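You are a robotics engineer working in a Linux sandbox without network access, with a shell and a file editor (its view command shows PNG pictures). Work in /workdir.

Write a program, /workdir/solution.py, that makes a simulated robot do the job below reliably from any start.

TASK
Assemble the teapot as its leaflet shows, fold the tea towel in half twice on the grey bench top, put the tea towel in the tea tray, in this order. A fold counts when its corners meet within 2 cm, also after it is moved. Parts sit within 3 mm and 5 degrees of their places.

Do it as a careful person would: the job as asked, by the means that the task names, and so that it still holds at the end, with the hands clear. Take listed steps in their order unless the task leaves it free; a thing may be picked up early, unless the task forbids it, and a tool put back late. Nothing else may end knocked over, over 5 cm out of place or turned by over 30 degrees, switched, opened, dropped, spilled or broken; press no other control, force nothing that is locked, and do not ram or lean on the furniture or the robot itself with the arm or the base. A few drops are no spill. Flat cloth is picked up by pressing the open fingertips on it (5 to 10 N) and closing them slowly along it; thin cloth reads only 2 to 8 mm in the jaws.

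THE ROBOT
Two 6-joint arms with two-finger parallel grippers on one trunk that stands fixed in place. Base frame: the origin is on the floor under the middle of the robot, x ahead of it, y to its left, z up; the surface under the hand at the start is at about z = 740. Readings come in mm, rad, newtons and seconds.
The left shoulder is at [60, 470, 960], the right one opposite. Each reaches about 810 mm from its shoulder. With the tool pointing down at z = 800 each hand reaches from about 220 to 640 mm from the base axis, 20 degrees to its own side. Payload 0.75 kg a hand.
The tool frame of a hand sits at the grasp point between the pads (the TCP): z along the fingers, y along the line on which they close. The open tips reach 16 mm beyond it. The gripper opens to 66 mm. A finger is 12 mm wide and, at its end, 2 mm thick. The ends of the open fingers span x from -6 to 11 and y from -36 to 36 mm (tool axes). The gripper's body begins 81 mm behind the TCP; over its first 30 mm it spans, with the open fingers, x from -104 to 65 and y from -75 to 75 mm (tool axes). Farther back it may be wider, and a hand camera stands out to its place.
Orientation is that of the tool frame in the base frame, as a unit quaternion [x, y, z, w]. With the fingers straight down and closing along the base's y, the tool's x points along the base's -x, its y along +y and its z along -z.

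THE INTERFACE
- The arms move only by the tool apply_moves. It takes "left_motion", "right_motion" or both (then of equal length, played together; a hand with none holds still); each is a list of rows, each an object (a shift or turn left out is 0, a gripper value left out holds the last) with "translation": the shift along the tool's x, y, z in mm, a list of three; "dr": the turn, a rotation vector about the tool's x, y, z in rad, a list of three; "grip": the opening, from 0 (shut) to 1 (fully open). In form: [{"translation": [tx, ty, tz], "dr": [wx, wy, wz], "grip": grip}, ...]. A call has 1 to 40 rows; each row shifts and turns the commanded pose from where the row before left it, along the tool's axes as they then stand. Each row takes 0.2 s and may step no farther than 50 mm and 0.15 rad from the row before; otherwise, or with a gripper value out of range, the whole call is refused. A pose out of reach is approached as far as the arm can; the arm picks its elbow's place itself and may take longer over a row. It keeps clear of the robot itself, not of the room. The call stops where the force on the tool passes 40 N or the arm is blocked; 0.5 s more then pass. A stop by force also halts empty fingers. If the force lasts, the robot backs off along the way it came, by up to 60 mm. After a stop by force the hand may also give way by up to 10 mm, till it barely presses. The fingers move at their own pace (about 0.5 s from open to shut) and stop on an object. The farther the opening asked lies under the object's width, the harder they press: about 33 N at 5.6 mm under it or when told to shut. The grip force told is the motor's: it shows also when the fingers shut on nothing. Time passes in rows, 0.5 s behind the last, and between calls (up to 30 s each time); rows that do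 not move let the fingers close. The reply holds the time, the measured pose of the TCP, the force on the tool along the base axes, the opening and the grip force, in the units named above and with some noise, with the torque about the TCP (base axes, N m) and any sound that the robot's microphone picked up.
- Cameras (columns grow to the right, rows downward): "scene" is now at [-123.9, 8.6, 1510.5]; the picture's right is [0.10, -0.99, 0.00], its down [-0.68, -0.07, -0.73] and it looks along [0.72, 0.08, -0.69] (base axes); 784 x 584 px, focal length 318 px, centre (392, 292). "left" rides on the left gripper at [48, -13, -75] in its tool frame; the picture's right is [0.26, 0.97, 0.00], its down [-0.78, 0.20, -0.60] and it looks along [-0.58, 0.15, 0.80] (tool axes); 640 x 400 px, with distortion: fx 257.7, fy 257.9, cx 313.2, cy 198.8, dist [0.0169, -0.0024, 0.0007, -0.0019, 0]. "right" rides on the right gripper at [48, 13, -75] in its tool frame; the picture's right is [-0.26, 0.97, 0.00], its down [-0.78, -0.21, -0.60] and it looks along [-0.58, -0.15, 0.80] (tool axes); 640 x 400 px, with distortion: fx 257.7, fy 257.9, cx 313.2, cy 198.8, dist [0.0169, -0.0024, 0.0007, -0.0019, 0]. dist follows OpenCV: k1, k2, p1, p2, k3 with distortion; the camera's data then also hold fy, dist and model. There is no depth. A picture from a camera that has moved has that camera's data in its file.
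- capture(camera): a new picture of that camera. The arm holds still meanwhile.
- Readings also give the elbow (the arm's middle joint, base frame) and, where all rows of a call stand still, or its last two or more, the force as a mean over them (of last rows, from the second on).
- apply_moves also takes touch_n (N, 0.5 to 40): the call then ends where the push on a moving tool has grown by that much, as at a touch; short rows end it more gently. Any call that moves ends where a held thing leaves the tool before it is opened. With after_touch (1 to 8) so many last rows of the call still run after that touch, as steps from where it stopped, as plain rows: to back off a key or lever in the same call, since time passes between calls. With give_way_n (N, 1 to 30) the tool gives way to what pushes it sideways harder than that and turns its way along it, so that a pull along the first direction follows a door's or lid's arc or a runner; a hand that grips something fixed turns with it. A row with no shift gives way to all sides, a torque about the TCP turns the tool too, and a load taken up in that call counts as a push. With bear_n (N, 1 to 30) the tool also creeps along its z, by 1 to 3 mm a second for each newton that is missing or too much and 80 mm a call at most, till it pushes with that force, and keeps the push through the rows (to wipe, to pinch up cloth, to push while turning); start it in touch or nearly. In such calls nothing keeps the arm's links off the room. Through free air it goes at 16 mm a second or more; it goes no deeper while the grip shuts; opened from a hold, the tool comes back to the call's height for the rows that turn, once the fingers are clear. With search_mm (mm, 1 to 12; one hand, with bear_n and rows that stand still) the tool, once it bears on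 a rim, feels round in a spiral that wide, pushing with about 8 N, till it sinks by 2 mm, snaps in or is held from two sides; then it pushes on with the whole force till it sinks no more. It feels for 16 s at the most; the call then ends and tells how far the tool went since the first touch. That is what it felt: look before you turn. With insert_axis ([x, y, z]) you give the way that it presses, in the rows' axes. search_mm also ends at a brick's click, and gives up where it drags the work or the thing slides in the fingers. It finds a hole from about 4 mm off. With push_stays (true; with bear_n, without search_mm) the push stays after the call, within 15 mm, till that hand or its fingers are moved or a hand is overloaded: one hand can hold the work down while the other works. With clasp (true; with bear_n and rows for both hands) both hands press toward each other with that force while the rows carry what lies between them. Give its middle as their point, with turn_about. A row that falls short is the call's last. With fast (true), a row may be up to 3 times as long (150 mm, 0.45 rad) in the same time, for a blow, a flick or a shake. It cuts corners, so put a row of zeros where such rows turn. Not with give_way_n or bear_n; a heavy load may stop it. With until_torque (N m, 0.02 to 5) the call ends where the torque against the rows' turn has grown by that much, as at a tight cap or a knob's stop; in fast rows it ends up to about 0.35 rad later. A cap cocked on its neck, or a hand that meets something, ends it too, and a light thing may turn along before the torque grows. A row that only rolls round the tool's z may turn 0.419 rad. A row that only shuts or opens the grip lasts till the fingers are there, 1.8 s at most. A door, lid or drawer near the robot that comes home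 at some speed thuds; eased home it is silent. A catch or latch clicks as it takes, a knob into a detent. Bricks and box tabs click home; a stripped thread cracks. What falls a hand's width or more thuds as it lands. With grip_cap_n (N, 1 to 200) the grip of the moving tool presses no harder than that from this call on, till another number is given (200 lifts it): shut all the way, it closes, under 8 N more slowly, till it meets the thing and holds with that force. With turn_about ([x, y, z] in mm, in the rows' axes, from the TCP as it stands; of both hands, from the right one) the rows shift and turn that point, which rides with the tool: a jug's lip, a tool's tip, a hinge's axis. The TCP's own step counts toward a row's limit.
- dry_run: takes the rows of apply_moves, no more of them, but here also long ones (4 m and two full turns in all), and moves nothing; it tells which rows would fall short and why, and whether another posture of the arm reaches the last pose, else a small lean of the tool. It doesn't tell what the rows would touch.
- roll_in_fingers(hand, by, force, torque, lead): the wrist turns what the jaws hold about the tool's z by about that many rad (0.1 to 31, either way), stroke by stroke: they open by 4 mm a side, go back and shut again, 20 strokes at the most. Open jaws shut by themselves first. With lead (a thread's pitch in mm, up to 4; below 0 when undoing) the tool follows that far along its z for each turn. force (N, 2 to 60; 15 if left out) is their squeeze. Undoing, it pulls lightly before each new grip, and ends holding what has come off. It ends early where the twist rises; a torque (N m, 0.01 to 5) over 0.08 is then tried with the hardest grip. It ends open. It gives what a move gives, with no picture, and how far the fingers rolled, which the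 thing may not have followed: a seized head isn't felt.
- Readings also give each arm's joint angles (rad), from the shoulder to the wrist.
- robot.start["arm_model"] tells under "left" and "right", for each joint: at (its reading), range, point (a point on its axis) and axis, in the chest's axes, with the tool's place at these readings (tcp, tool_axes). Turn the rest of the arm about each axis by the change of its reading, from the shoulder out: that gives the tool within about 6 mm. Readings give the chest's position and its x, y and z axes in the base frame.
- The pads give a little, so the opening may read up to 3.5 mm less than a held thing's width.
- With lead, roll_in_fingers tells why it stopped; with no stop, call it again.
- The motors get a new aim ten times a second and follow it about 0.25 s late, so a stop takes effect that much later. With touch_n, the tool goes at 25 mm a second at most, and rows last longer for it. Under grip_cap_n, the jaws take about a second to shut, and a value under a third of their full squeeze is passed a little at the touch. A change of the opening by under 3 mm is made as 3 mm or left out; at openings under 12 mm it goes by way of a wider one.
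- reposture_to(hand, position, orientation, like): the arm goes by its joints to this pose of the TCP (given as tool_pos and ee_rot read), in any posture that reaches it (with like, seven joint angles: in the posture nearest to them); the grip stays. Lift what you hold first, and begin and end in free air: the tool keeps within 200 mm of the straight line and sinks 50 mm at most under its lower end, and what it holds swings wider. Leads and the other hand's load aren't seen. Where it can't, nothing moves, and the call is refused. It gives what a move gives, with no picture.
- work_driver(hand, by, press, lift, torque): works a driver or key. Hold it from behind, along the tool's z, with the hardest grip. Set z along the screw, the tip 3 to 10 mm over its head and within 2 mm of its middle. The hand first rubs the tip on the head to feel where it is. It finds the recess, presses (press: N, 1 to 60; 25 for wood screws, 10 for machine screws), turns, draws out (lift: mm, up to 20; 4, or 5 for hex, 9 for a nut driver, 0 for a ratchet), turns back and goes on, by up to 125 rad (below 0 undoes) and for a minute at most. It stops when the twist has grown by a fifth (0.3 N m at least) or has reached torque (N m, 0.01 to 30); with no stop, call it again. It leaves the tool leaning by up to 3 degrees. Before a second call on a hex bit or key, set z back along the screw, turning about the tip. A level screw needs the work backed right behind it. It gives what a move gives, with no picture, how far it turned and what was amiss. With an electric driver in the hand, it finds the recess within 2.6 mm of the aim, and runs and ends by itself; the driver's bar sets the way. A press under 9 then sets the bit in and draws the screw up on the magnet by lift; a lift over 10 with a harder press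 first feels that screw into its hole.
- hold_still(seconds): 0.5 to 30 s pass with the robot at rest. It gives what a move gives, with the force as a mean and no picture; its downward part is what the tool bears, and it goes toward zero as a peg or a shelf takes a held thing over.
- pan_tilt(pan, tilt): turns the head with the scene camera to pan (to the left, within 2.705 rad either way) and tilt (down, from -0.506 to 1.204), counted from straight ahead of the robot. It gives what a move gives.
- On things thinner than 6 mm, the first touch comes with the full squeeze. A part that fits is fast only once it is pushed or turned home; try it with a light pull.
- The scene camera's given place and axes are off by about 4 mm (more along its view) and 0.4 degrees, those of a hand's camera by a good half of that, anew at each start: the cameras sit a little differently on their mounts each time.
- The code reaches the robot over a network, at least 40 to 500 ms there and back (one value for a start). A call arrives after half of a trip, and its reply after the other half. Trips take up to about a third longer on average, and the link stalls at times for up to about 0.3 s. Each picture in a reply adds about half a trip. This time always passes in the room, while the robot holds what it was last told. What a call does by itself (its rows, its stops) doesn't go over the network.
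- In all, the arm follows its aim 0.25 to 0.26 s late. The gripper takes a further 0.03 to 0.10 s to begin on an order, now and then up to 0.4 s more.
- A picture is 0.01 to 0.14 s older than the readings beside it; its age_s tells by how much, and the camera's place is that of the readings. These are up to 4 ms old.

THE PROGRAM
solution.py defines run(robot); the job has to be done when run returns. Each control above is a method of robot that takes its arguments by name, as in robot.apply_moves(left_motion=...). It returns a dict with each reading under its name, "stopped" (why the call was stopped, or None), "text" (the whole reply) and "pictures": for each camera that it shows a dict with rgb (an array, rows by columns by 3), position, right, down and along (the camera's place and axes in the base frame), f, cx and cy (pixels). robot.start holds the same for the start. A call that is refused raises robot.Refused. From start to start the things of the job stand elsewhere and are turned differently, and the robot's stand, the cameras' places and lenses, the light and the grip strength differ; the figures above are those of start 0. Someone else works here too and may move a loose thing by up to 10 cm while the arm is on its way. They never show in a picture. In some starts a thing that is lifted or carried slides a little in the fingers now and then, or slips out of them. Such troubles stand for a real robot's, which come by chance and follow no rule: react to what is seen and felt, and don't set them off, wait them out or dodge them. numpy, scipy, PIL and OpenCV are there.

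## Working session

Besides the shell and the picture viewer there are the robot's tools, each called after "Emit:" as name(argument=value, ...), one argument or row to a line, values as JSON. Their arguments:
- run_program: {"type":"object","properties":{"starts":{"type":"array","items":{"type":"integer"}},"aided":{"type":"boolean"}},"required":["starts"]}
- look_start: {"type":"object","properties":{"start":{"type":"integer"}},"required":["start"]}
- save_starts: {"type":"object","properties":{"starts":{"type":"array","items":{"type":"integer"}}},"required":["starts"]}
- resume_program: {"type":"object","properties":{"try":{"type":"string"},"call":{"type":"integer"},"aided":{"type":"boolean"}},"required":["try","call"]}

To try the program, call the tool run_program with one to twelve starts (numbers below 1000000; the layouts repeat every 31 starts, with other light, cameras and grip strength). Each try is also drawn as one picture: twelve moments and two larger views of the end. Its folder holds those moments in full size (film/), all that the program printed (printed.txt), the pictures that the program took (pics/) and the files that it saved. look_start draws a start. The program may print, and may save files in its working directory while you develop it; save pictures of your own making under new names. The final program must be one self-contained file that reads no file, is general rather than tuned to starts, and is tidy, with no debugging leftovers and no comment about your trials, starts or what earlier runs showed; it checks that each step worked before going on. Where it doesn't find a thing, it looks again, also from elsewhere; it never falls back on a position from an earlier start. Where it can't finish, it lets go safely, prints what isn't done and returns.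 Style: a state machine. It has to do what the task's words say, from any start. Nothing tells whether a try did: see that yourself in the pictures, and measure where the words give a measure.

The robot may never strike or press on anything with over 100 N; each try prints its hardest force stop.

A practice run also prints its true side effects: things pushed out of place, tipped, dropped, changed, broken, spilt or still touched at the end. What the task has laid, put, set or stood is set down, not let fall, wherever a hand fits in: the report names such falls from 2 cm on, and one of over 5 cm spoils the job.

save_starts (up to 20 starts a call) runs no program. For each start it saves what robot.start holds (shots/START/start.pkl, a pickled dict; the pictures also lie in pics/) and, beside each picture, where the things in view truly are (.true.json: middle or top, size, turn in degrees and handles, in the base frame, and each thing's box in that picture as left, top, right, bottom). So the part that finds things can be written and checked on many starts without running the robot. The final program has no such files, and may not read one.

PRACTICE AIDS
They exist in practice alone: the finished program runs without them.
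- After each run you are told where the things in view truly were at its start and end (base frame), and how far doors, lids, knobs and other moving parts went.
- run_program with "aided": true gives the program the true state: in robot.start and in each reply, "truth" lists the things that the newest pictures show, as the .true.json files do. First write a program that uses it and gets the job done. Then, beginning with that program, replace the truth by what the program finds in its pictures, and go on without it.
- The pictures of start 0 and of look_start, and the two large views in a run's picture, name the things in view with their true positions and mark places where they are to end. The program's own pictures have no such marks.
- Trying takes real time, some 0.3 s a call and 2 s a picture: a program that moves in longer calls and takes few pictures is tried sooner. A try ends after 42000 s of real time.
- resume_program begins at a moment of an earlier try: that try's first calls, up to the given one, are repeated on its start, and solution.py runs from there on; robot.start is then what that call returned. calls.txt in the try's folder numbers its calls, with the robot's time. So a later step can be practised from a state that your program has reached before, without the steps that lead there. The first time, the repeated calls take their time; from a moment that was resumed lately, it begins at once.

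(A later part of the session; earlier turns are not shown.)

View /tmp/m.png

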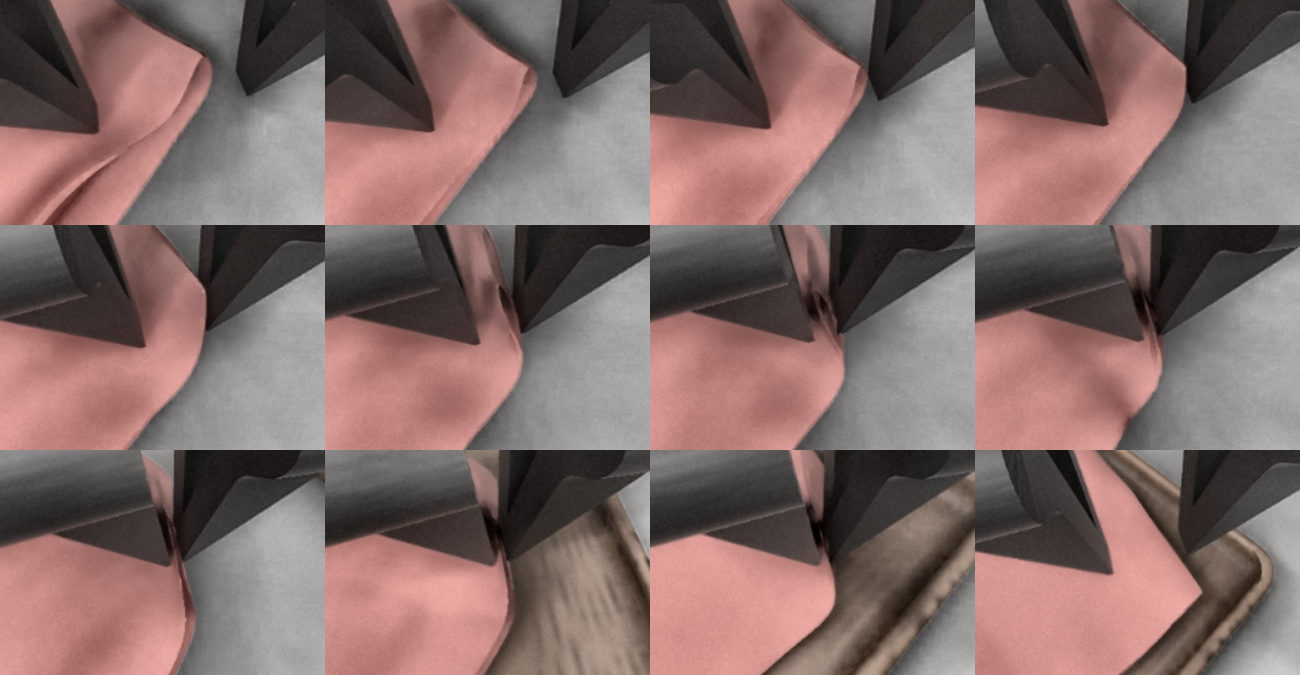

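```bash
cd /workdir && wc -l src/*.py && cat src/85_folding.py
```

```text
    65 src/00_head.py
   254 src/10_arm.py
   133 src/20_view.py
   217 src/30_parts.py
    65 src/40_calib.py
   194 src/50_bench.py
    57 src/60_grasp.py
   111 src/70_worker.py
   347 src/75_assembly.py
    90 src/80_cloth.py
   170 src/82_handwork.py
   299 src/85_folding.py
   166 src/90_job.py
  2168 total
# ---------------------------------------------------------------- folding the towel

class FirstFold(Handwork):
    """Both hands pinch the middles of the short edges, lift the towel so that it hangs doubled, and lay it down."""

    LIFT = 168

    def free_place(self, cloth):
        """Where the open towel should lie: where it is, unless it touches the tray or the teapot."""
        footprints = self.bench.footprints()[len(SIGHT_LINE):]
        if cloth.clearance(footprints) > 3:
            return cloth
        return max((cloth.shifted(by) for by in product(range(-20, 41, 10), range(-50, 51, 5))),
                   key=lambda place: min(place.clearance(footprints), 22) - length(place.middle - cloth.middle) / 10)

    def grasp(self, arm, cloth):
        """The hand's pose at its end of the towel, leaning or farther in where things stand close."""
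        obstacles = self.bench.obstacles()
        leans = (-15, -25, -5, 5, 15) if arm is self.worker.left else (0, -10, 10, -20, 20)
        poses = (pressing(cloth.point(-arm.sign * (FLAT[0] / 2 - inside), 0),
                          tool_axes(cloth.angle + np.pi * (arm.sign < 0), lean * DEG))
                 for inside in (15, 22, 30) for lean in leans)
        gap, pose = first_ample(poses, lambda pose: leeway(arm, [pose, raised(pose, 70), raised(pose, self.LIFT)],
                                                           self.GAP, obstacles), 14)
        if gap < 4:
            raise StepFailed(f"the {arm.side} hand has no room at the tea towel's edge")
        return pose

    def laying(self, cloth, grasps, strip):
        """Each hand's poses for laying down the strip: in the air, trailing its edges, at the crease and beyond it."""
        turn, back = rot_z(strip.angle - cloth.angle), np.clip(strip.middle[0] - 250, 100, 130)
        way = (-back, self.LIFT), (-back, 138), (-35, 110), (54, 8), (108, 6), (108, 56)
        return {arm: [(strip.point(0, ahead, height) + turn @ (point - cloth.middle), turn @ axes)
                      for ahead, height in way]
                for arm, (point, axes) in grasps.items()}

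    def place(self, cloth, grasps):
        obstacles, footprints = self.bench.obstacles(), self.bench.footprints()
        strips = [Cloth(at_height((x, cloth.middle[1] + y), BENCH + CLOTH), angle * DEG, STRIP)
                  for x in range(330, 431, 20) for y in range(-120, 121, 10) for angle in range(-90, -54, 7)]
        strips.sort(key=lambda strip: abs(strip.middle[1]) / 50 + abs(strip.middle[0] - 390) / 20 - strip.angle * 20
                    - min(strip.clearance(footprints), 35))

        def measure(strip):
            return min(strip.clearance(footprints) + 4, *(leeway(arm, poses, 26, obstacles)
                                                          for arm, poses in self.laying(cloth, grasps, strip).items()))

        gap, strip = first_ample(strips, measure, 16)
        dbg("strip place", gap, strip.middle, strip.angle / DEG, strip.clearance(footprints))  #DBG
        if gap < 4:
            raise StepFailed("there is no room to lay down the tea towel")
        return strip

    @staticmethod
    def middle_of_end(view, cloth, **options):
        """Halfway between the two corners that a hand's picture shows."""
        corners = [(-view.arm.sign, side) for side in (1, -1)]
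        return np.mean([find_corner(view, cloth, *corner, **options).corner(*corner) for corner in corners], axis=0)

    def check_even(self, cloth):
        """See that the jaws have gathered as much of the one half as of the other."""
        for arm in self.worker.arms:
            middle = self.middle_of_end(self.worker.hand_view(arm), cloth._replace(size=(FLAT[0], 225)), least=0.3)
            dbg("even", (middle - tips_of(arm.pose)) @ cloth.across)  #DBG
            if abs((middle - tips_of(arm.pose)) @ cloth.across) > 8:
                raise StepFailed(f"the {arm.side} hand has not pinched the tea towel at its middle")

    def run(self, cloth):
        worker, arms = self.worker, self.worker.arms
        worker.grip(arms, self.GAP, grip_cap_n=200)
        middles = []
        for arm in arms:
            corners = [cloth.corner(-arm.sign, side) for side in (1, -1)]
            middles.append(self.middle_of_end(self.look_at(arm, raised(self.grasp(arm, cloth), 120), corners), cloth))
        cloth = Cloth(np.mean(middles, axis=0), bearing(middles[1] - middles[0]), FLAT)
        grasps = {arm: self.grasp(arm, cloth) for arm in arms}
        strip = self.place(cloth, grasps)
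        above, *landing, beyond, clear = in_step(self.laying(cloth, grasps, strip))
        worker.together({arm: raised(grasps[arm], 60) for arm in arms}, step=20)
        self.pinch(grasps)
        worker.together({arm: raised(grasps[arm], 30) for arm in arms}, step=10)
        dbg_snap(worker, "left right", "pinched")  #DBG
        self.check_even(cloth)
        worker.together({arm: raised(grasps[arm], self.LIFT) for arm in arms}, step=12)
        dbg_snap(worker, "left right", "hanging")  #DBG
        self.check_hold(arms)
        worker.together(above, step=15)
        worker.together(*landing, step=12)
        dbg_snap(worker, "left right", "laid")  #DBG
        worker.stroke({arm: 10 * strip.across for arm in arms}, [10, 18, 26])
        worker.together(beyond, clear, step=8)
        return strip


class SecondFold(Handwork):
    """The left hand lifts the near end of the crease, the right one takes both layers under it by their faces,
    and together they draw the strip closer and lay this end on the far one."""

    GAP = 44
    BITE = 36, 33               # how far in from the corners the right jaws should close, along and across the strip
    SPAN = 80                   # the distance between the hands
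    # The hands' way over, as holding() takes it: they turn back, look at the far end, and come down on it.
    WAY = (224, 210, -15), (159, 172, -2), (110, 118, -5), (64, 80, -10), (27, 48, -22), (7, 30, -35)

    def __init__(self, worker):
        super().__init__(worker)
        self.places = None      # where the strip should lie to be taken, and where the folded packet will lie
        self.bite = self.BITE   # as it was seen

    def lifting(self, strip):
        """The left hand's poses: across the crease, with the end lifted like a tent, and let down again."""
        spot = strip.corner(-1, 1) + 17 * strip.along - 4 * strip.across + UP
        choices = ([pressing(spot, tool_axes(strip.angle, max(lean + 15, 10) * DEG)),
                    tips_at(spot - 38 * strip.across + 72 * UP, tool_axes(strip.angle, lean * DEG, slant * DEG)),
                    tips_at(spot - 10 * strip.across + 33 * UP, tool_axes(strip.angle, lean * DEG, (slant - 10) * DEG))]
                   for lean, slant in ((-15, 30), (-10, 31), (-5, 33), (0, 36), (5, 40)))
        return self.easiest(self.worker.left, choices)

    def scooping(self, strip):
        """The right hand's poses: over the corners, then with its lower finger sliding under the lifted end."""
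        def poses(lean):
            axes = tool_axes(strip.angle + np.pi / 2, lean * DEG, 40 * DEG)
            spot = strip.corner(-1, -1) - self.GAP / 2 * axes[:, 1]
            return [tips_at(spot + rot_z(strip.angle) @ point, axes)
                    for point in ((-22, -8, 48), (-36, 36, 45), (-33, 36, 13), (-27, 36, 3.5), (13, 34, 3))]

        return self.easiest(self.worker.right, map(poses, (20, 25, 30)))

    def holding(self, packet, behind, height, slant):
        """Both hands' poses with the held corners so far behind and above those that they are to meet."""
        left, right = self.worker.arms
        spot = packet.corner(1, -1) + rot_z(packet.angle) @ [14 - self.bite[0] - behind, self.bite[1] + 1, height]
        lefts = ([tips_at(spot + self.SPAN * packet.across + 8 * UP, tool_axes(packet.angle, lean * DEG, tilt * DEG))]
                 for tilt in (48, 41) for lean in range(-5, 31, 5))
        # The more the right hand leans, the lower the corners hang from it.
        rights = ([tips_at(spot + more / 2 * UP, tool_axes(packet.angle + np.pi / 2, (20 + more) * DEG, slant * DEG))]
                  for more in (0, 5, 10, 15))
        return {left: self.easiest(left, lefts)[0], right: self.easiest(right, rights)[0]}

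    def room_at(self, places):
        """The least room that the cloth and the hands have while the fold is made there."""
        (left, right), (strip, packet) = self.worker.arms, places
        obstacles, footprints = self.bench.obstacles(), self.bench.footprints()
        way = [self.holding(packet, *point) for point in self.WAY]
        lefts = [*self.lifting(strip.shifted((0, -12))), *(poses[left] for poses in way), withdrawn(way[-1][left], 40)]
        way.append(self.holding(packet, -35, 30, -35))
        rights = self.scooping(strip.shifted((0, 15))) + [poses[right] for poses in way]
        return min(leeway(left, lefts, self.GAP, obstacles) - 8, leeway(right, rights, self.GAP, obstacles),
                   *(cloth.clearance(footprints) + 8 for cloth in places))

    def possible_places(self):
        """Places for the strip and the packet that touch nothing, the handiest first."""
        footprints, pairs = self.bench.footprints(), []
        for angle, x, y, near in product(range(-55, 11, 5), (370, 390, 410), range(-100, 121, 10), (350, 330)):
            packet = Cloth(at_height((x, y), BENCH + CLOTH), angle * DEG, PACKET)
            strip = packet._replace(size=STRIP)
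            strip = strip.shifted(strip.along * (near - strip.corner(-1, -1)[0]) / strip.along[0])
            free = min(strip.clearance(footprints), packet.clearance(footprints), 30)
            if free > 5:
                pairs.append((abs(angle + 33) / 5 + abs(y) / 20 + abs(x - 400) / 20 - near / 5 - free, strip, packet))
        return [pair[1:] for pair in sorted(pairs, key=lambda pair: pair[0])]

    def place(self):
        """Where the strip should lie. A place once chosen is kept for as long as it leaves room."""
        if self.places is None or self.room_at(self.places) < 7:
            gap, self.places = first_ample(self.possible_places(), self.room_at, 13)
            strip, packet = self.places; footprints = self.bench.footprints(); dbg("fold place", gap, strip.middle, packet.middle, strip.angle / DEG, strip.clearance(footprints), packet.clearance(footprints))  #DBG
            if gap < 4:
                raise StepFailed("there is no room for the second fold")
        return self.places[0]

    def take(self, strip):
        worker, (left, right) = self.worker, self.worker.arms
        if min(arm.inverse(pose)[2] for arm, poses in ((left, self.lifting(strip)), (right, self.scooping(strip)))
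               for pose in poses) < 20 * DEG:
            raise StepFailed("the end of the tea towel is out of reach")
        worker.grip(worker.arms, self.GAP, grip_cap_n=200)
        view = self.look_at(left, raised(self.lifting(strip)[0], 70), [strip.corner(-1, 1)])
        strip = find_corner(view, strip, -1, 1, height=7)
        grasp, tent, lowered = self.lifting(strip)
        worker.move(left, raised(grasp, 35), step=15)
        self.pinch({left: grasp})
        worker.move(left, raised(grasp, 8), tent, step=8)
        for aside in (0, 6, 11):
            worker.settle(left, raised(tent, aside / 2), tolerance=3, step=8)
            self.check_hold([left])
            way = self.scooping(strip.shifted(aside * strip.across))
            worker.travel(right, way[0])
            dbg_snap(worker, "right", "tent")  #DBG
            view = worker.hand_view(right)
            worker.move(right, *way[1:], step=5)
            self.bite = self.BITE
            with suppress(StepFailed):
                corner = find_corner(view, strip, -1, -1, height=4, least=0.5).corner(-1, -1)
                self.bite = (tips_of(right.pose) - corner) @ rot_z(strip.angle)
            dbg("bite", self.bite)  #DBG
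            dbg_snap(worker, "right", "under")  #DBG
            worker.move(left, lowered, step=8)
            self.shut([right], 8, drift=0.5)
            dbg_snap(worker, "left right", "scooped")  #DBG
            if right.opening > TWO_LAYERS:
                return
            worker.stroke({right: -self.GAP / 2 * right.pose[1][:, 1]}, [15, 30, self.GAP])
            worker.move(right, way[2], way[1], step=8)
        raise StepFailed("the right hand does not get both layers")

    def aim_at_far_end(self, packet):
        """The packet in line with the far corner, as the right hand's camera shows it on the way over."""
        origin = packet.corner(1, -1) - 254 * packet.along
        for behind, height, aside in ((159, 172, 0), (125, 135, 15), (125, 135, 35)):
            guess = packet.shifted(-aside * packet.across)
            self.worker.together(self.holding(guess, behind, height, -2), step=10)
            dbg_snap(self.worker, "right", "near")  #DBG
            with suppress(StepFailed):
                view = self.worker.hand_view(self.worker.right)
                corner = find_corner(view, guess, 1, -1, 45, least=0.7).corner(1, -1)
                packet = packet._replace(angle=bearing(corner - origin))
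                dbg("more", length(corner - origin) - 250)  #DBG
                return packet.shifted(corner - packet.corner(1, -1))
        return packet

    def lay(self):
        worker, (left, right), packet = self.worker, self.worker.arms, self.places[1]
        lifted = {arm: raised(arm.pose, 25) for arm in worker.arms}
        worker.together(lifted, self.holding(packet, *self.WAY[0]), step=13)
        dbg_snap(worker, "scene left right", "top")  #DBG
        self.check_hold(worker.arms)
        packet = self.aim_at_far_end(packet)
        worker.together(*(self.holding(packet, *point) for point in self.WAY[2:]), step=9)
        dbg_snap(worker, "left right", "down")  #DBG
        worker.stroke({left: 10 * left.pose[1][:, 1] + 6 * UP}, [7, 13, 19, 25])
        worker.move(left, withdrawn(left.pose, 40), step=6)
        dbg_snap(worker, "left right", "low")  #DBG
        worker.grip([right], 8)
        worker.move(right, self.holding(packet, -8, 23, -35)[right], step=4, opening=25)
        dbg_snap(worker, "right", "open")  #DBG
        worker.move(right, self.holding(packet, -35, 23, -33)[right], step=6)
        dbg_snap(worker, "right", "free")  #DBG
        worker.together({left: raised(left.pose, 50), right: (right.pose[0] + [-25, -45, 40], right.pose[1])})
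        return packet


class Tow(Handwork):
    """The right hand pinches the packet's closed corner, where all layers join, and draws it over the tray's rim."""

    DIAGONAL = np.arctan2(PACKET[1], -PACKET[0])

    @property
    def berth(self):
        """The packet as it lies in the tray, with the closed corner at the far right."""
        tray = self.bench.tray
        return Cloth(at_height(tray.mean(0), TRAY_FLOOR + CLOTH), bearing(tray[0] - tray[1]), PACKET)

    def is_home(self, packet):
        dbg("home", [inset(self.bench.tray, packet.corner(*corner)) for corner in SQUARE[:, :2]])  #DBG
        return min(inset(self.bench.tray, packet.corner(*corner)) for corner in SQUARE[:, :2]) > 10

    def holding(self, point, heading):
        """The hand's pose with its jaws at a point and closing along the heading."""
        arm, obstacles = self.worker.right, self.bench.obstacles()
        poses = (pressing(point, tool_axes(heading + np.pi / 2, lean * DEG, -5 * DEG)) for lean in (0, 10, -10, 20, 30))
        return first_ample(poses, lambda pose: leeway(arm, [raised(pose, 45)], self.GAP, obstacles), 20)

    def place(self):
        """Where the packet should lie beside the tray, with the closed corner pointing at it."""
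        berth, footprints = self.berth, self.bench.footprints()
        packet = Cloth(at_height(berth.middle, BENCH + CLOTH), berth.angle + 80 * DEG - self.DIAGONAL, PACKET)
        places = (packet.shifted(berth.point(along, -aside) - packet.corner(-1, 1))
                  for aside in (140, 160, 190) for along in range(50, -80, -10))
        return first_ample(places, lambda place: place.clearance(footprints), 15)[1]

    def run(self, packet):
        worker, arm, berth = self.worker, self.worker.right, self.berth
        heading = packet.angle + self.DIAGONAL
        worker.grip([arm], self.GAP, grip_cap_n=200)
        gap, above = self.holding(packet.corner(-1, 1) + 70 * UP, heading)
        if gap < 4:
            raise StepFailed("the right hand cannot take the folded tea towel")
        packet = find_corner(self.look_at(arm, above, [packet.corner(-1, 1)]), packet, -1, 1, height=8)
        spot = packet.corner(-1, 1) - (self.GAP / 2 - 5) * direction(heading) + UP
        grasp = self.holding(spot, heading)[1]
        worker.move(arm, raised(grasp, 40), step=15)
        self.pinch({arm: grasp}, drift=0.5)
        dbg_snap(worker, "right", "pinched")  #DBG
        worker.shift(arm, 34 * UP, step=10)
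        dbg_snap(worker, "right", "lifted")  #DBG
        near = np.clip(berth.middle[0] - 320, 0, 80)
        way = [(near, -30, 30, 80), (near, 45, 30, 95),     # along, across, height and heading
               (near / 2 - 25, 78, 28, 125), (-50, 74, 22, 140), (-73, 64, 8, 150)]
        poses = [self.holding(berth.point(*point), berth.angle + turn * DEG)[1] for *point, turn in way]
        worker.move(arm, *poses[:2], step=10)
        dbg_snap(worker, "scene right", "towing")  #DBG
        self.check_hold([arm])
        worker.move(arm, *poses[2:], step=10)
        dbg_snap(worker, "right", "towed")  #DBG
        worker.stroke({arm: -10 * arm.pose[1][:, 1]}, arm.opening + np.array([7, 14, 21]))
        worker.shift(arm, 60 * UP, step=8)
        dbg_snap(worker, "right", "loose")  #DBG
        return berth
```

```bash
cd /workdir && cat src/82_handwork.py && cat dev/x5.py && cat dev/mk.sh
```

```text
# ---------------------------------------------------------------- handling the towel

TWO_LAYERS = 2.0    # Jaws shut on two layers of the towel read more than this.


def holds_cloth(arm):
    return 0.8 < arm.opening < 16


def pressing(point, axes):
    """The pose with the fingertips' lower corners at a point."""
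    return tips_at(point + 6 * abs(axes[2, 0]) * UP, axes)


def leeway(arm, poses, opening, obstacles):
    """The least room round the hand in these poses; below zero if one is out of reach."""
    if not all(map(arm.reaches, poses)):
        return -100.0
    return min(room(arm, pose, opening, obstacles) for pose in poses)


def first_ample(options, measure, ample):
    """The first option that measures this much, or else the best of them."""
    best = -np.inf, None
    for option in options:
        value = measure(option)
        if value > best[0]:
            best = value, option
        if value >= ample:
            break
    return best


def glide(cloth, goal, footprints):
    """The places that the cloth passes on its way to the goal, bowed so as to keep clear of things."""
    shift, turn = goal.middle - cloth.middle, wrap(goal.angle - cloth.angle)
    shares = np.linspace(0, 1, int(max(length(shift) / 25, abs(turn) / 0.15)) + 2)

    def way(bow):
        return [Cloth(cloth.middle + shift * t + bow * 4 * t * (1 - t), cloth.angle + turn * t, cloth.size)
                for t in shares]

    return way(max(np.mgrid[-100:101:20, -100:101:20, 0:1].reshape(3, -1).T, key=lambda bow: sum(
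        min(place.clearance(footprints), 20) for place in way(bow)) - length(bow) / 10))


class Handwork:
    """Pressing, sliding and pinching cloth."""

    GAP, SPREAD = 48, 56    # the jaws' opening before a pinch, and while sliding

    def __init__(self, worker):
        self.worker, self.bench = worker, worker.bench

    def easiest(self, arm, choices):
        """The first of these sets of poses that leaves the elbow well bent and the hand free, or else the best."""
        obstacles = self.bench.obstacles()
        return first_ample(choices, lambda poses: min(
            min(arm.inverse(pose)[2] / DEG - 38, room(arm, pose, self.GAP, obstacles) - 16) for pose in poses), 0)[1]

    def look_at(self, arm, pose, points):
        """A picture from near this pose, taken where the fingers do not hide the points."""
        view, obstacles = self.worker.hand_view(arm), self.bench.obstacles()
        points = np.concatenate([point + SQUARE * [size, size, 0] for point in points for size in (10, 30)])
        ahead = unit(at_height(-pose[1][:, 0], 0))

        def shown(pose):
            share = view.shows(view.tool[0] + (points - pose[0]) @ pose[1] @ view.tool[1].T).mean()
            return share + min(leeway(arm, [pose], arm.opening, obstacles) / 15 - 1, 0)

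        poses = ((pose[0] + far * ahead + high * UP, pose[1]) for high in (0, 40) for far in (0, 25, 50, 75, -25))
        self.worker.travel(arm, first_ample(poses, shown, 1)[1])
        return self.worker.hand_view(arm)

    def press(self, poses):
        self.worker.together({arm: raised(pose, 15) for arm, pose in poses.items()}, step=12)
        self.worker.together({arm: raised(pose, 1.5) for arm, pose in poses.items()}, step=3)
        self.worker.press(list(poses), 7)
        dbg("pressed", [(a.pose[0] - p[0], a.force) for a, p in poses.items()])  #DBG

    def shut(self, arms, steps, drift=0.0):
        """Close the jaws slowly on the cloth. drift: how much of their travel the hand follows sideways."""
        gap = max(arm.opening for arm in arms)
        shifts = {arm: drift * gap * arm.pose[1][:, 1] for arm in arms}
        with suppress(StepFailed):      # Cloth that buckles between the jaws stops the call as a lost thing would.
            self.worker.stroke(shifts, np.linspace(gap, 0, steps + 1)[1:])
        self.worker.grip(arms, 0, grip_cap_n=200)
        dbg("shut", [a.opening for a in arms], dbg_true("towel"))  #DBG

    @staticmethod
    def check_hold(arms):
        if not all(map(holds_cloth, arms)):
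            raise StepFailed("the tea towel is not in the fingers")

    def pinch(self, poses, drift=0.0):
        self.press(poses)
        self.shut(list(poses), int(max(arm.opening for arm in poses) / 3.2), drift)
        self.check_hold(poses)

    def let_go(self):
        """Lower any cloth that the hands hold as far as there is room, open them and lift them clear."""
        worker, obstacles = self.worker, self.bench.obstacles()
        arms = [arm for arm in worker.arms if not arm.parked]
        if any(map(holds_cloth, arms)):
            drops = np.arange(0, min(tips_of(arm.pose)[2] for arm in arms) - BENCH - 20, 10)
            drop = max(takewhile(lambda drop: all(leeway(arm, [raised(arm.pose, -drop)], self.GAP, obstacles) > 12
                                                  for arm in arms), drops), default=0)
            worker.together({arm: raised(arm.pose, -drop) for arm in arms}, step=12)
        if arms:
            worker.grip(arms, 20, 32, 44)
            worker.together({arm: raised(arm.pose, 60) for arm in arms}, step=12)

    def strokes_of(self, arm, places, spots):
        """The ways in which a hand can press on a spot of the cloth and go along with it, longest first."""
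        obstacles, halfway = self.bench.obstacles(), places[len(places) // 2]

        def poses(spot, turn):
            lean = 0
            for place in places:
                heading = bearing(halfway.point(*spot) - arm.shoulder) + turn * DEG + place.angle - halfway.angle
                for lean in range(lean, 46, 5):
                    pose = pressing(place.point(*spot), tool_axes(heading, lean * DEG))
                    if arm.reaches(raised(pose, 50)) and leeway(arm, [pose], self.SPREAD, obstacles) > 15:
                        yield pose
                        break
                else:
                    return

        turns = sorted(range(-105, 106, 15), key=abs)
        return sorted((list(poses(spot, turn)) for spot in spots for turn in turns), key=len, reverse=True)

    def strokes(self, cloth, goal):
        """Each hand's poses for sliding the cloth. One hand pulls it; the strip takes both, which keep it taut."""
        left, right = self.worker.arms
        places = glide(cloth, goal, self.bench.footprints())

        def apart(pair):
            return room(left, pair[0], self.SPREAD, hand_points(pair[1], self.SPREAD)) > 15

        if cloth.size == STRIP:
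            spreads = np.linspace(0, 3 + cloth.ridge / 2, len(places))
            near, far = ([place.shifted(sign * spread * place.along) for place, spread in zip(places, spreads)]
                         for sign in (-1, 1))
            pairs = product(self.strokes_of(left, near, [(-150, 0), (-120, 0)])[:20],
                            self.strokes_of(right, far, [(110, 0), (110, -32), (85, -32), (60, -32)])[:12])
            both = first_ample((list(takewhile(apart, zip(*pair))) for pair in pairs), len, len(places))[1]
            strokes = dict(zip((left, right), zip(*both)))
        else:
            lead = np.sign((goal.middle - cloth.middle) @ cloth.along)
            spots = [(spot * lead, 0) for spot in ((130, 90, 50) if cloth.size == FLAT else (0, 30, -30))]
            options = [(arm, self.strokes_of(arm, places, spots)[0]) for arm in (right, left)]
            strokes = dict([max(options, key=lambda option: len(option[1]))])
        dbg("slide", [(a.side, len(p)) for a, p in strokes.items()], len(places), goal.middle, goal.angle / DEG, min([p.clearance(self.bench.footprints()) for p in places[1:]]))  #DBG
        if not strokes or min(map(len, strokes.values())) < 2:
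            raise StepFailed("no hand can slide the tea towel")
        return strokes, places[min(map(len, strokes.values())) - 1]

    def slide(self, cloth, goal):
        """Push the cloth toward the goal under the fingertips, as far as one stroke goes; returns where that is."""
        worker = self.worker
        strokes, reached = self.strokes(cloth, goal)
        worker.grip(list(strokes), self.SPREAD)
        for arm, poses in strokes.items():
            worker.travel(arm, raised(poses[0], 45))
        self.press({arm: poses[0] for arm, poses in strokes.items()})
        worker.together(*in_step({arm: [raised(pose, arm.pose[0][2] - poses[0][0][2] - 2) for pose in poses[1:]]
                                  for arm, poses in strokes.items()}), step=10)
        dbg("slid", [(a.force, a.pose[0] - p[-1][0]) for a, p in strokes.items()])  #DBG
        worker.together({arm: raised(arm.pose, 50) for arm in strokes}, step=12)
        return reached
def shut(self, arms, steps, drift=0.0):
    arm=arms[0];gap=arm.opening;G=np.linspace(gap,0,15)
    dbg_snap(self.worker,"right","c")
    for k in range(1,15,2):
        with suppress(StepFailed): self.worker.stroke({arm:drift*gap/7*arm.pose[1][:,1]},G[k:k+2])
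        dbg_snap(self.worker,"right","c");dbg("F",arm.force)
    self.worker.grip(arms, 0, grip_cap_n=200)
Handwork.shut=shut
_run=Tow.run
def run_(self,p):
    _run(self,p);raise KeyboardInterrupt
Tow.run=run_
# mk.sh "python settings" [states]
(cat dev/guard.py; echo "$1") > /tmp/main.py; shift; python build.py dev /tmp/main.py "$@"
python solution.py
```

```bash
cd /workdir && cat src/00_head.py src/10_arm.py src/90_job.py
```

```text
"""Assemble the teapot, fold the tea towel twice and lay it in the tea tray.

The robot first finds everything with its cameras and calibrates both arms on what it sees and touches.
Job, at the end of this file, is the state machine; the sections before it hold what its states use.
Lengths are in mm and angles in rad, in the robot's base frame unless said otherwise.
"""
from collections import namedtuple
from contextlib import suppress
from itertools import product, takewhile

import cv2
import numpy as np
from scipy.optimize import least_squares
from scipy.spatial import cKDTree
from scipy.spatial.transform import Rotation

DEG = np.pi / 180
BENCH = 740.0
UP = np.array([0.0, 0.0, 1.0])


class StepFailed(Exception):
    """A step did not come out as it should."""


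def rot(vector):
    return Rotation.from_rotvec(vector).as_matrix()


def rot_y(angle):
    c, s = np.cos(angle), np.sin(angle)
    return np.array([[c, 0, s], [0, 1, 0], [-s, 0, c]])


def rot_z(angle):
    c, s = np.cos(angle), np.sin(angle)
    return np.array([[c, -s, 0], [s, c, 0], [0, 0, 1]])


def rotvec(matrix):
    return Rotation.from_matrix(matrix).as_rotvec()


def length(vector):
    return np.linalg.norm(vector, axis=-1)


def unit(vector):
    return vector / (length(vector)[..., None] + 1e-12)


def at_height(point, z):
    return np.array([point[0], point[1], z], float)


def bearing(vector):
    return np.arctan2(vector[1], vector[0])


def direction(angle):
    return np.array([np.cos(angle), np.sin(angle), 0.0])


def wrap(angle, period=2 * np.pi):
    return (angle + period / 2) % period - period / 2
# ---------------------------------------------------------------- arms

UPPER_ARM, FOREARM, HAND = 305.85, 300.0, 199.7
MAX_OPENING = 66.0
FINGERTIP = np.array([3.5, 0.0, 16.0])
TOOL_DOWN = np.diag([-1.0, 1.0, -1.0])
CAMERA_MOUNT = {"left": ([47.72, -12.53, -76.33], [-0.5437, -0.4186, 1.2640]),
                "right": ([48.93, 12.48, -74.88], [-0.4482, -0.5821, 1.7588])}


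class Arm:
    """Kinematics, calibration and friction state of one arm. A pose is (point, axes)."""

    def __init__(self, side):
        self.side = side
        self.sign = 1 if side == "left" else -1
        self.shoulder = self.given_shoulder = np.array([60.0, 470.0 * self.sign, 960.0])
        self.rest = np.array([230.0, 660.0 * self.sign, 1060.0])     # out of the scene camera's way
        self.stand = np.eye(3)      # how the arm is tilted on its shoulder
        self.mount = (np.array(CAMERA_MOUNT[side][0]), rot(CAMERA_MOUNT[side][1]))
        self.joints = np.zeros(6)   # as the motors read them
        self.offset = np.zeros(6)   # true angle minus reading
        self.slack = np.zeros(6)    # where each aim stands in its friction band, -1 to 1
        self.trend = np.zeros(6)    # which way each joint was last sent, -1 to 1
        self.opening = MAX_OPENING
        self.force = np.zeros(3)

    def chain(self, q):
        """Elbow, wrist, TCP and tool axes at the joint angles q."""
        upper = self.stand @ rot_z(q[0]) @ rot_y(q[1])
        fore = upper @ rot_y(q[2])
        axes = fore @ rot_z(q[3]) @ rot_y(q[4]) @ rot_z(q[5])
        elbow = self.shoulder + UPPER_ARM * upper[:, 2]
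        wrist = elbow + FOREARM * fore[:, 2]
        return elbow, wrist, wrist + HAND * axes[:, 2], axes

    def forward(self, q):
        return self.chain(q)[2:]

    def inverse(self, pose):
        """The joint angles for a pose; toward one that is too far, the elbow still stays a little bent."""
        return self.angles((pose[0] - self.shoulder) @ self.stand, self.stand.T @ pose[1], 20 * DEG)

    @staticmethod
    def angles(point, axes, least_bend=0.0):
        """The joint angles for a pose given in the shoulder's frame."""
        wrist = point - HAND * axes[:, 2]
        cosine = (wrist @ wrist - UPPER_ARM ** 2 - FOREARM ** 2) / (2 * UPPER_ARM * FOREARM)
        elbow = np.arccos(np.clip(cosine, -1, np.cos(least_bend)))
        waist = bearing(wrist)
        shoulder = (np.arctan2(length(wrist[:2]), wrist[2])
                    - np.arctan2(FOREARM * np.sin(elbow), UPPER_ARM + FOREARM * np.cos(elbow)))
        rest = (rot_z(waist) @ rot_y(shoulder + elbow)).T @ axes
        twist = wrap(np.arctan2(rest[1, 2], rest[0, 2]), np.pi)
        rest = rot_z(-twist) @ rest
        return np.array([waist, shoulder, elbow, twist,
                         np.arctan2(rest[0, 2], rest[2, 2]), np.arctan2(rest[1, 0], rest[1, 1])])

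    def cramped(self, pose):
        """Whether the hand comes near the arm's own foot or the wrist nearly straight."""
        return length((pose[0] - self.shoulder)[:2]) < 165 or self.inverse(pose)[4] < 6 * DEG

    def reaches(self, pose, margin=2.0):
        """Whether the pose keeps clear of the joints' ends and of a straight elbow or wrist."""
        q = self.inverse(pose) / DEG
        return (q[1] < 81.3 - margin and 27 < q[2] < 158 and abs(q[3]) < 87 - 6 * margin
                and 5 + 3 * margin < q[4] < 125 - 5 * margin and abs(q[5]) < 166 and not self.cramped(pose))

    @property
    def pose(self):
        return self.forward(self.joints + self.offset)

    @property
    def parked(self):
        return length(self.pose[0] - self.rest) < 30

    def facing(self, point, lean=0.0, roll=0.0):
        """Tool axes pointing down at a point, leaning away from the shoulder."""
        return rot_z(bearing(point - self.shoulder)) @ rot_y(-lean) @ rot_z(roll) @ TOOL_DOWN

    @staticmethod
    def friction(q):
        """Sag under gravity and half the width of the friction band, for each joint."""
        fore, hand = np.sin(q[1] + q[2]), np.sin(q[1] + q[2] + q[4])
        load = np.sin(q[1]) + 0.76 * fore + 0.19 * hand
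        sag = np.array([0, 14.2 * load, 9.2 * fore, 0, 5.2 * hand, 0])
        band = np.array([2.2, 4.3 + 6.6 * abs(load), 5.5, 2.1, 2.6, 2.1])
        return sag / 1000, band / 1000

    def aim(self, q, slack):
        sag, band = self.friction(q)
        return q - sag + slack * band

    def aims(self, path):
        """Joint aims that take the tool along the path, beginning with the present aim."""
        q, goals = self.joints, [self.inverse(pose) - self.offset for pose in path]
        slack = np.where((goals[0] - q) * self.trend > 0, self.trend, self.slack)
        aims = [self.aim(q, slack)]
        for index, goal in enumerate(goals):
            ahead = np.clip(slack + (goal - q) / 0.0005, -1, 1)
            if index == 0:
                aims.append(self.aim(q, slack + 0.8 * (ahead - slack)))
            q, slack = goal, ahead
            aims.append(self.aim(q, slack))
        self.trend = slack
        return np.array(aims)

    def read(self, reply, aim=None):
        """Take in the readings, and work out where the last aim stands in the friction band."""
        side = self.side
        axes = Rotation.from_quat(reply[side + "_ee_rot"]).as_matrix()
        self.joints = self.angles(reply[side + "_tool_pos"] - self.given_shoulder, axes)
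        self.opening = reply[side + "_gripper_width"]
        self.force = np.array(reply[side + "_ft_force"])
        if aim is not None:
            sag, band = self.friction(self.joints)
            self.slack = np.clip((aim - self.joints + sag) / band, -1, 1)

    def line(self, goal, step=30.0, start=None, count=None):
        """Poses along a straight line; the hand turns the way that its wrist allows."""
        point, axes = start = start or self.pose
        change = self.inverse(goal) - self.inverse(start)
        yaw = rotvec(goal[1] @ axes.T)[2]
        yaw += 2 * np.pi * np.round((change[0] - change[5] - yaw) / (2 * np.pi))
        rest = rotvec(rot_z(-yaw) @ goal[1] @ axes.T)
        turn = abs(yaw) + length(rest)
        count = count or int(np.ceil(max(length(goal[0] - point) / step, turn / min(0.12, step / 150), 1)))
        return [(point + (goal[0] - point) * t, rot_z(yaw * t) @ rot(rest * t) @ axes)
                for t in np.arange(1, count + 1) / count]

    def sweep(self, goal, count):
        """Poses on the way to the goal with each joint turning evenly."""
        return [self.forward(q) for q in np.linspace(self.inverse(self.pose), self.inverse(goal), count + 1)[1:]]


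def tips_of(pose):
    return pose[0] + pose[1] @ FINGERTIP


def tips_at(point, axes):
    return point - axes @ FINGERTIP, axes


def raised(pose, height):
    return pose[0] + height * UP, pose[1]


def withdrawn(pose, distance):
    return pose[0] - distance * pose[1][:, 2], pose[1]


def in_step(ways):
    """Each arm's poses, regrouped as goals that hold one pose for every arm."""
    return [dict(zip(ways, poses)) for poses in zip(*ways.values())]


def rows_between(poses):
    return [{"translation": (a[1].T @ (b[0] - a[0])).tolist(), "dr": rotvec(a[1].T @ b[1]).tolist()}
            for a, b in zip(poses, poses[1:])]


class Rig:
    """The robot's motions, in true poses."""

    def __init__(self, robot):
        self.robot = robot
        self.left, self.right = self.arms = Arm("left"), Arm("right")
        for arm in self.arms:
            arm.read(robot.start)

    def play(self, rows, aims=None, **options):
        """One call of apply_moves; aims are the joint aims at which its rows end."""
        reply = self.robot.apply_moves(**{arm.side + "_motion": rows[arm] for arm in rows}, **options)
        dbg_reply(reply, rows, options)  #DBG
        stopped = reply["stopped"]
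        for arm in self.arms:
            arm.read(reply, (aims or {}).get(arm))
            if stopped and arm in rows:
                arm.read(reply, arm.joints)
                arm.trend = arm.slack
        if stopped:
            raise StepFailed(stopped)

    def follow(self, paths, opening=None):
        """Move the arms together along paths of equal length, with the jaws going evenly to an opening if given."""
        aims = {arm: arm.aims(path) for arm, path in paths.items()}
        parts = 1
        for arm in aims:
            rows = rows_between([arm.forward(q) for q in aims[arm]])
            parts = np.maximum(parts, [max(length(np.array(row["translation"])) / 46,
                                           length(np.array(row["dr"])) / 0.14) for row in rows])
        rows = {}
        for arm, coarse in aims.items():
            fine = [coarse[0]]
            for a, b, n in zip(coarse, coarse[1:], np.ceil(parts).astype(int)):
                fine += [a + (b - a) * (k + 1) / n for k in range(n)]
            aims[arm] = fine[1:] + fine[-1:] * 2
            rows[arm] = rows_between([arm.forward(q) for q in fine]) + [{}, {}]
            if opening:
                for row, gap in zip(rows[arm], np.linspace(arm.opening, opening, len(fine))[1:]):
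                    row["grip"] = gap / MAX_OPENING
        for first in range(0, len(rows[arm]), 40):
            batch = slice(first, first + 40)
            self.play({arm: rows[arm][batch] for arm in rows}, {arm: aims[arm][batch][-1] for arm in rows})

    def move(self, arm, *poses, step=30.0, **options):
        """Move one arm in straight lines through the poses."""
        path = [arm.pose]
        for pose in poses:
            path += arm.line(pose, step, path[-1])
        self.follow({arm: path[1:]}, **options)

    def together(self, *goals, step=30.0):
        """Move the arms in step through the goals, each of which holds a pose for every arm."""
        paths = {arm: [arm.pose] for arm in goals[0]}
        for goal in goals:
            count = max(len(arm.line(goal[arm], step, path[-1])) for arm, path in paths.items())
            for arm, path in paths.items():
                path += arm.line(goal[arm], start=path[-1], count=count)
        self.follow({arm: path[1:] for arm, path in paths.items()})

    def shift(self, arm, by, **options):
        point, axes = arm.pose
        self.move(arm, (point + by, axes), **options)

    def settle(self, arm, pose, tolerance=1.0, step=15.0):
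        """Move to the pose and correct until the readings agree with it."""
        for _ in range(5):
            if length(arm.pose[0] - pose[0]) < tolerance:
                break
            self.move(arm, pose, step=step)
            if arm.pose[0][2] > pose[0][2] + 4 and arm.force[2] > 7:
                self.shift(arm, 15 * UP, step=3)
                raise StepFailed(f"the {arm.side} hand has come down on something")

    def press(self, arms, force):
        """Sink in short steps until each hand pushes down with this force; the arms are stiffer close in."""
        for _ in range(14):
            steps = {arm: -UP * max(length((arm.pose[0] - arm.shoulder)[:2]) / 280, 1.2)
                     for arm in arms if arm.force[2] < force}
            if not steps:
                return
            self.play({arm: [{"translation": (step @ arm.pose[1]).tolist()}, {}, {}] for arm, step in steps.items()})
        raise StepFailed("the fingers found nothing to press on")

    def stroke(self, shifts, openings):
        """Shift each hand evenly while its jaws go through these openings."""
        self.play({arm: [{"translation": (shift @ arm.pose[1] / len(openings)).tolist(), "grip": opening / MAX_OPENING}
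                         for opening in openings] + [{}, {}] for arm, shift in shifts.items()})

    def grip(self, arms, *openings, **options):
        """Take the jaws through these openings, in mm."""
        rows = [{"grip": float(np.clip(opening / MAX_OPENING, 0, 1))} for opening in openings] + [{}]
        self.play({arm: rows for arm in arms}, **options)
# ---------------------------------------------------------------- the job

class Job:
    """The state machine. Each state does one step, checks it and returns the next state."""

    STEPS = "assemble the teapot", "fold the tea towel", "fold it again", "put it in the tea tray"
    TRIES = 8           # so many failures without progress end the job
    PATIENCE = 60       # and so do so many states

    def __init__(self, robot):
        self.worker = worker = Worker(robot)
        self.assembly = Assembly(worker)
        self.first_fold, self.second_fold, self.tow = FirstFold(worker), SecondFold(worker), Tow(worker)
        self.towel = self.goal = None
        self.to_do = list(self.STEPS)
        self.failures = self.slides = self.idle = 0
        self.on_failure = self.survey

    def run(self):
        state = self.survey
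        while state:
            dbg("STATE", state.__name__); dbg_job(self, state)  #DBG
            self.idle += 1
            if self.idle > self.PATIENCE:
                state = self.give_up
            try:
                state = state()
            except Exception as failure:    # A refused call or a fit that breaks down is a failed step too.
                print(f"{state.__name__}: {failure}")
                dbg("FAILED", failure, "" if isinstance(failure, StepFailed) else __import__("traceback").format_exc())  #DBG
                state = None if state == self.give_up else self.again(self.on_failure)
        print("Not done: " + "; ".join(self.to_do) if self.to_do else "All done.")

    def again(self, state):
        """The state for another try, as long as tries are left."""
        self.failures += 1
        return state if self.failures < self.TRIES else self.give_up

    def note_progress(self):
        self.failures = self.slides = self.idle = 0

    def reached(self, steps_left):
        """Note that the job has got this far."""
        if steps_left < len(self.to_do):
            del self.to_do[:len(self.to_do) - steps_left]
            self.note_progress()

    def overview(self):
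        return self.worker.overview(max(self.failures - 1, 0))

    def survey(self):
        self.worker.survey(self.failures % 3)
        self.note_progress()
        self.on_failure = self.look_for_parts
        return self.go_to_part

    def look_for_parts(self):
        assembly = self.assembly
        if assembly.holding():
            assembly.put_back()
        elif assembly.over_seat():
            assembly.release(assembly.seat)
            return self.check_part
        assembly.hold = None
        assembly.look_around(self.overview())
        return self.go_to_part

    def go_to_part(self):
        self.assembly.plan()
        if not self.assembly.approach():
            return self.again(self.go_to_part)
        return self.next_part if self.assembly.check_seat() else self.pick_part

    def pick_part(self):
        self.assembly.pick()
        return self.seat_part if self.assembly.goal is None else self.hand_over

    def hand_over(self):
        self.assembly.set_down()
        return self.go_to_part

    def seat_part(self):
        for radius in (1.5, 3.0):
            self.assembly.carry()
            if self.assembly.insert(radius):
                return self.check_part
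        raise StepFailed(f"the {self.assembly.part.name} does not go into its seat")

    def check_part(self):
        self.assembly.find_part(14)
        return self.next_part if self.assembly.check_seat() else self.again(self.go_to_part)

    def next_part(self):
        self.note_progress()
        if len(self.assembly.built) < len(PARTS):
            return self.go_to_part
        self.reached(3)
        self.on_failure = self.let_go_of_towel
        return self.look_at_towel

    def look_at_towel(self):
        """See what shape the towel is in and where it lies, and choose the step that follows from that."""
        scene = self.overview()
        dbg_snap(self.worker, "scene", "see")  #DBG
        with suppress(StepFailed):
            self.assembly.find_stack(scene)
        self.towel = towel = find_towel(scene, self.worker.bench, self.towel.angle if self.towel else -np.pi / 2)
        if towel.size == FLAT:
            self.goal, near, step = self.first_fold.free_place(towel), 8, self.fold_once
        elif towel.size == STRIP:
            self.reached(2)
            self.goal, near, step = self.second_fold.place(), 18, self.take_end
        elif towel.middle[2] < TRAY_FLOOR:
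            self.reached(1)
            self.goal, near, step = self.tow.place(), 25, self.put_in_tray
        elif not self.tow.is_home(towel):
            self.goal, near, step = self.tow.berth, 0, self.give_up
        else:
            self.reached(0)
            return self.check_result
        return step if towel.is_near(self.goal, near, near / 2 * DEG) or self.slides >= 4 else self.slide_towel

    def slide_towel(self):
        self.slides += 1
        self.towel = self.tow.slide(self.towel, self.goal)
        return self.look_at_towel

    def fold_once(self):
        self.towel = self.first_fold.run(self.towel)
        return self.look_at_towel

    def take_end(self):
        self.second_fold.take(self.towel)
        return self.fold_again

    def fold_again(self):
        self.towel = self.second_fold.lay()
        return self.look_at_towel

    def put_in_tray(self):
        self.towel = self.tow.run(self.towel)
        return self.look_at_towel

    def check_result(self):
        """See that the folds have come through the move, and that the teapot still stands complete."""
        flaws = ["fold the tea towel so that its corners meet"] if self.towel.splay > 20 else []
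        self.to_do, self.on_failure = [self.STEPS[0], *flaws], self.check_result
        self.assembly.check_complete(self.overview())
        self.to_do = flaws

    def let_go_of_towel(self):
        self.slides = 0
        self.tow.let_go()
        return self.look_at_towel

    def give_up(self):
        if self.assembly.holding():
            self.assembly.put_back()
        if self.towel:
            self.tow.let_go()
        self.worker.park(*self.worker.arms)


def run(robot):
    return dbg_run(robot)  #DBG
    Job(robot).run()
```

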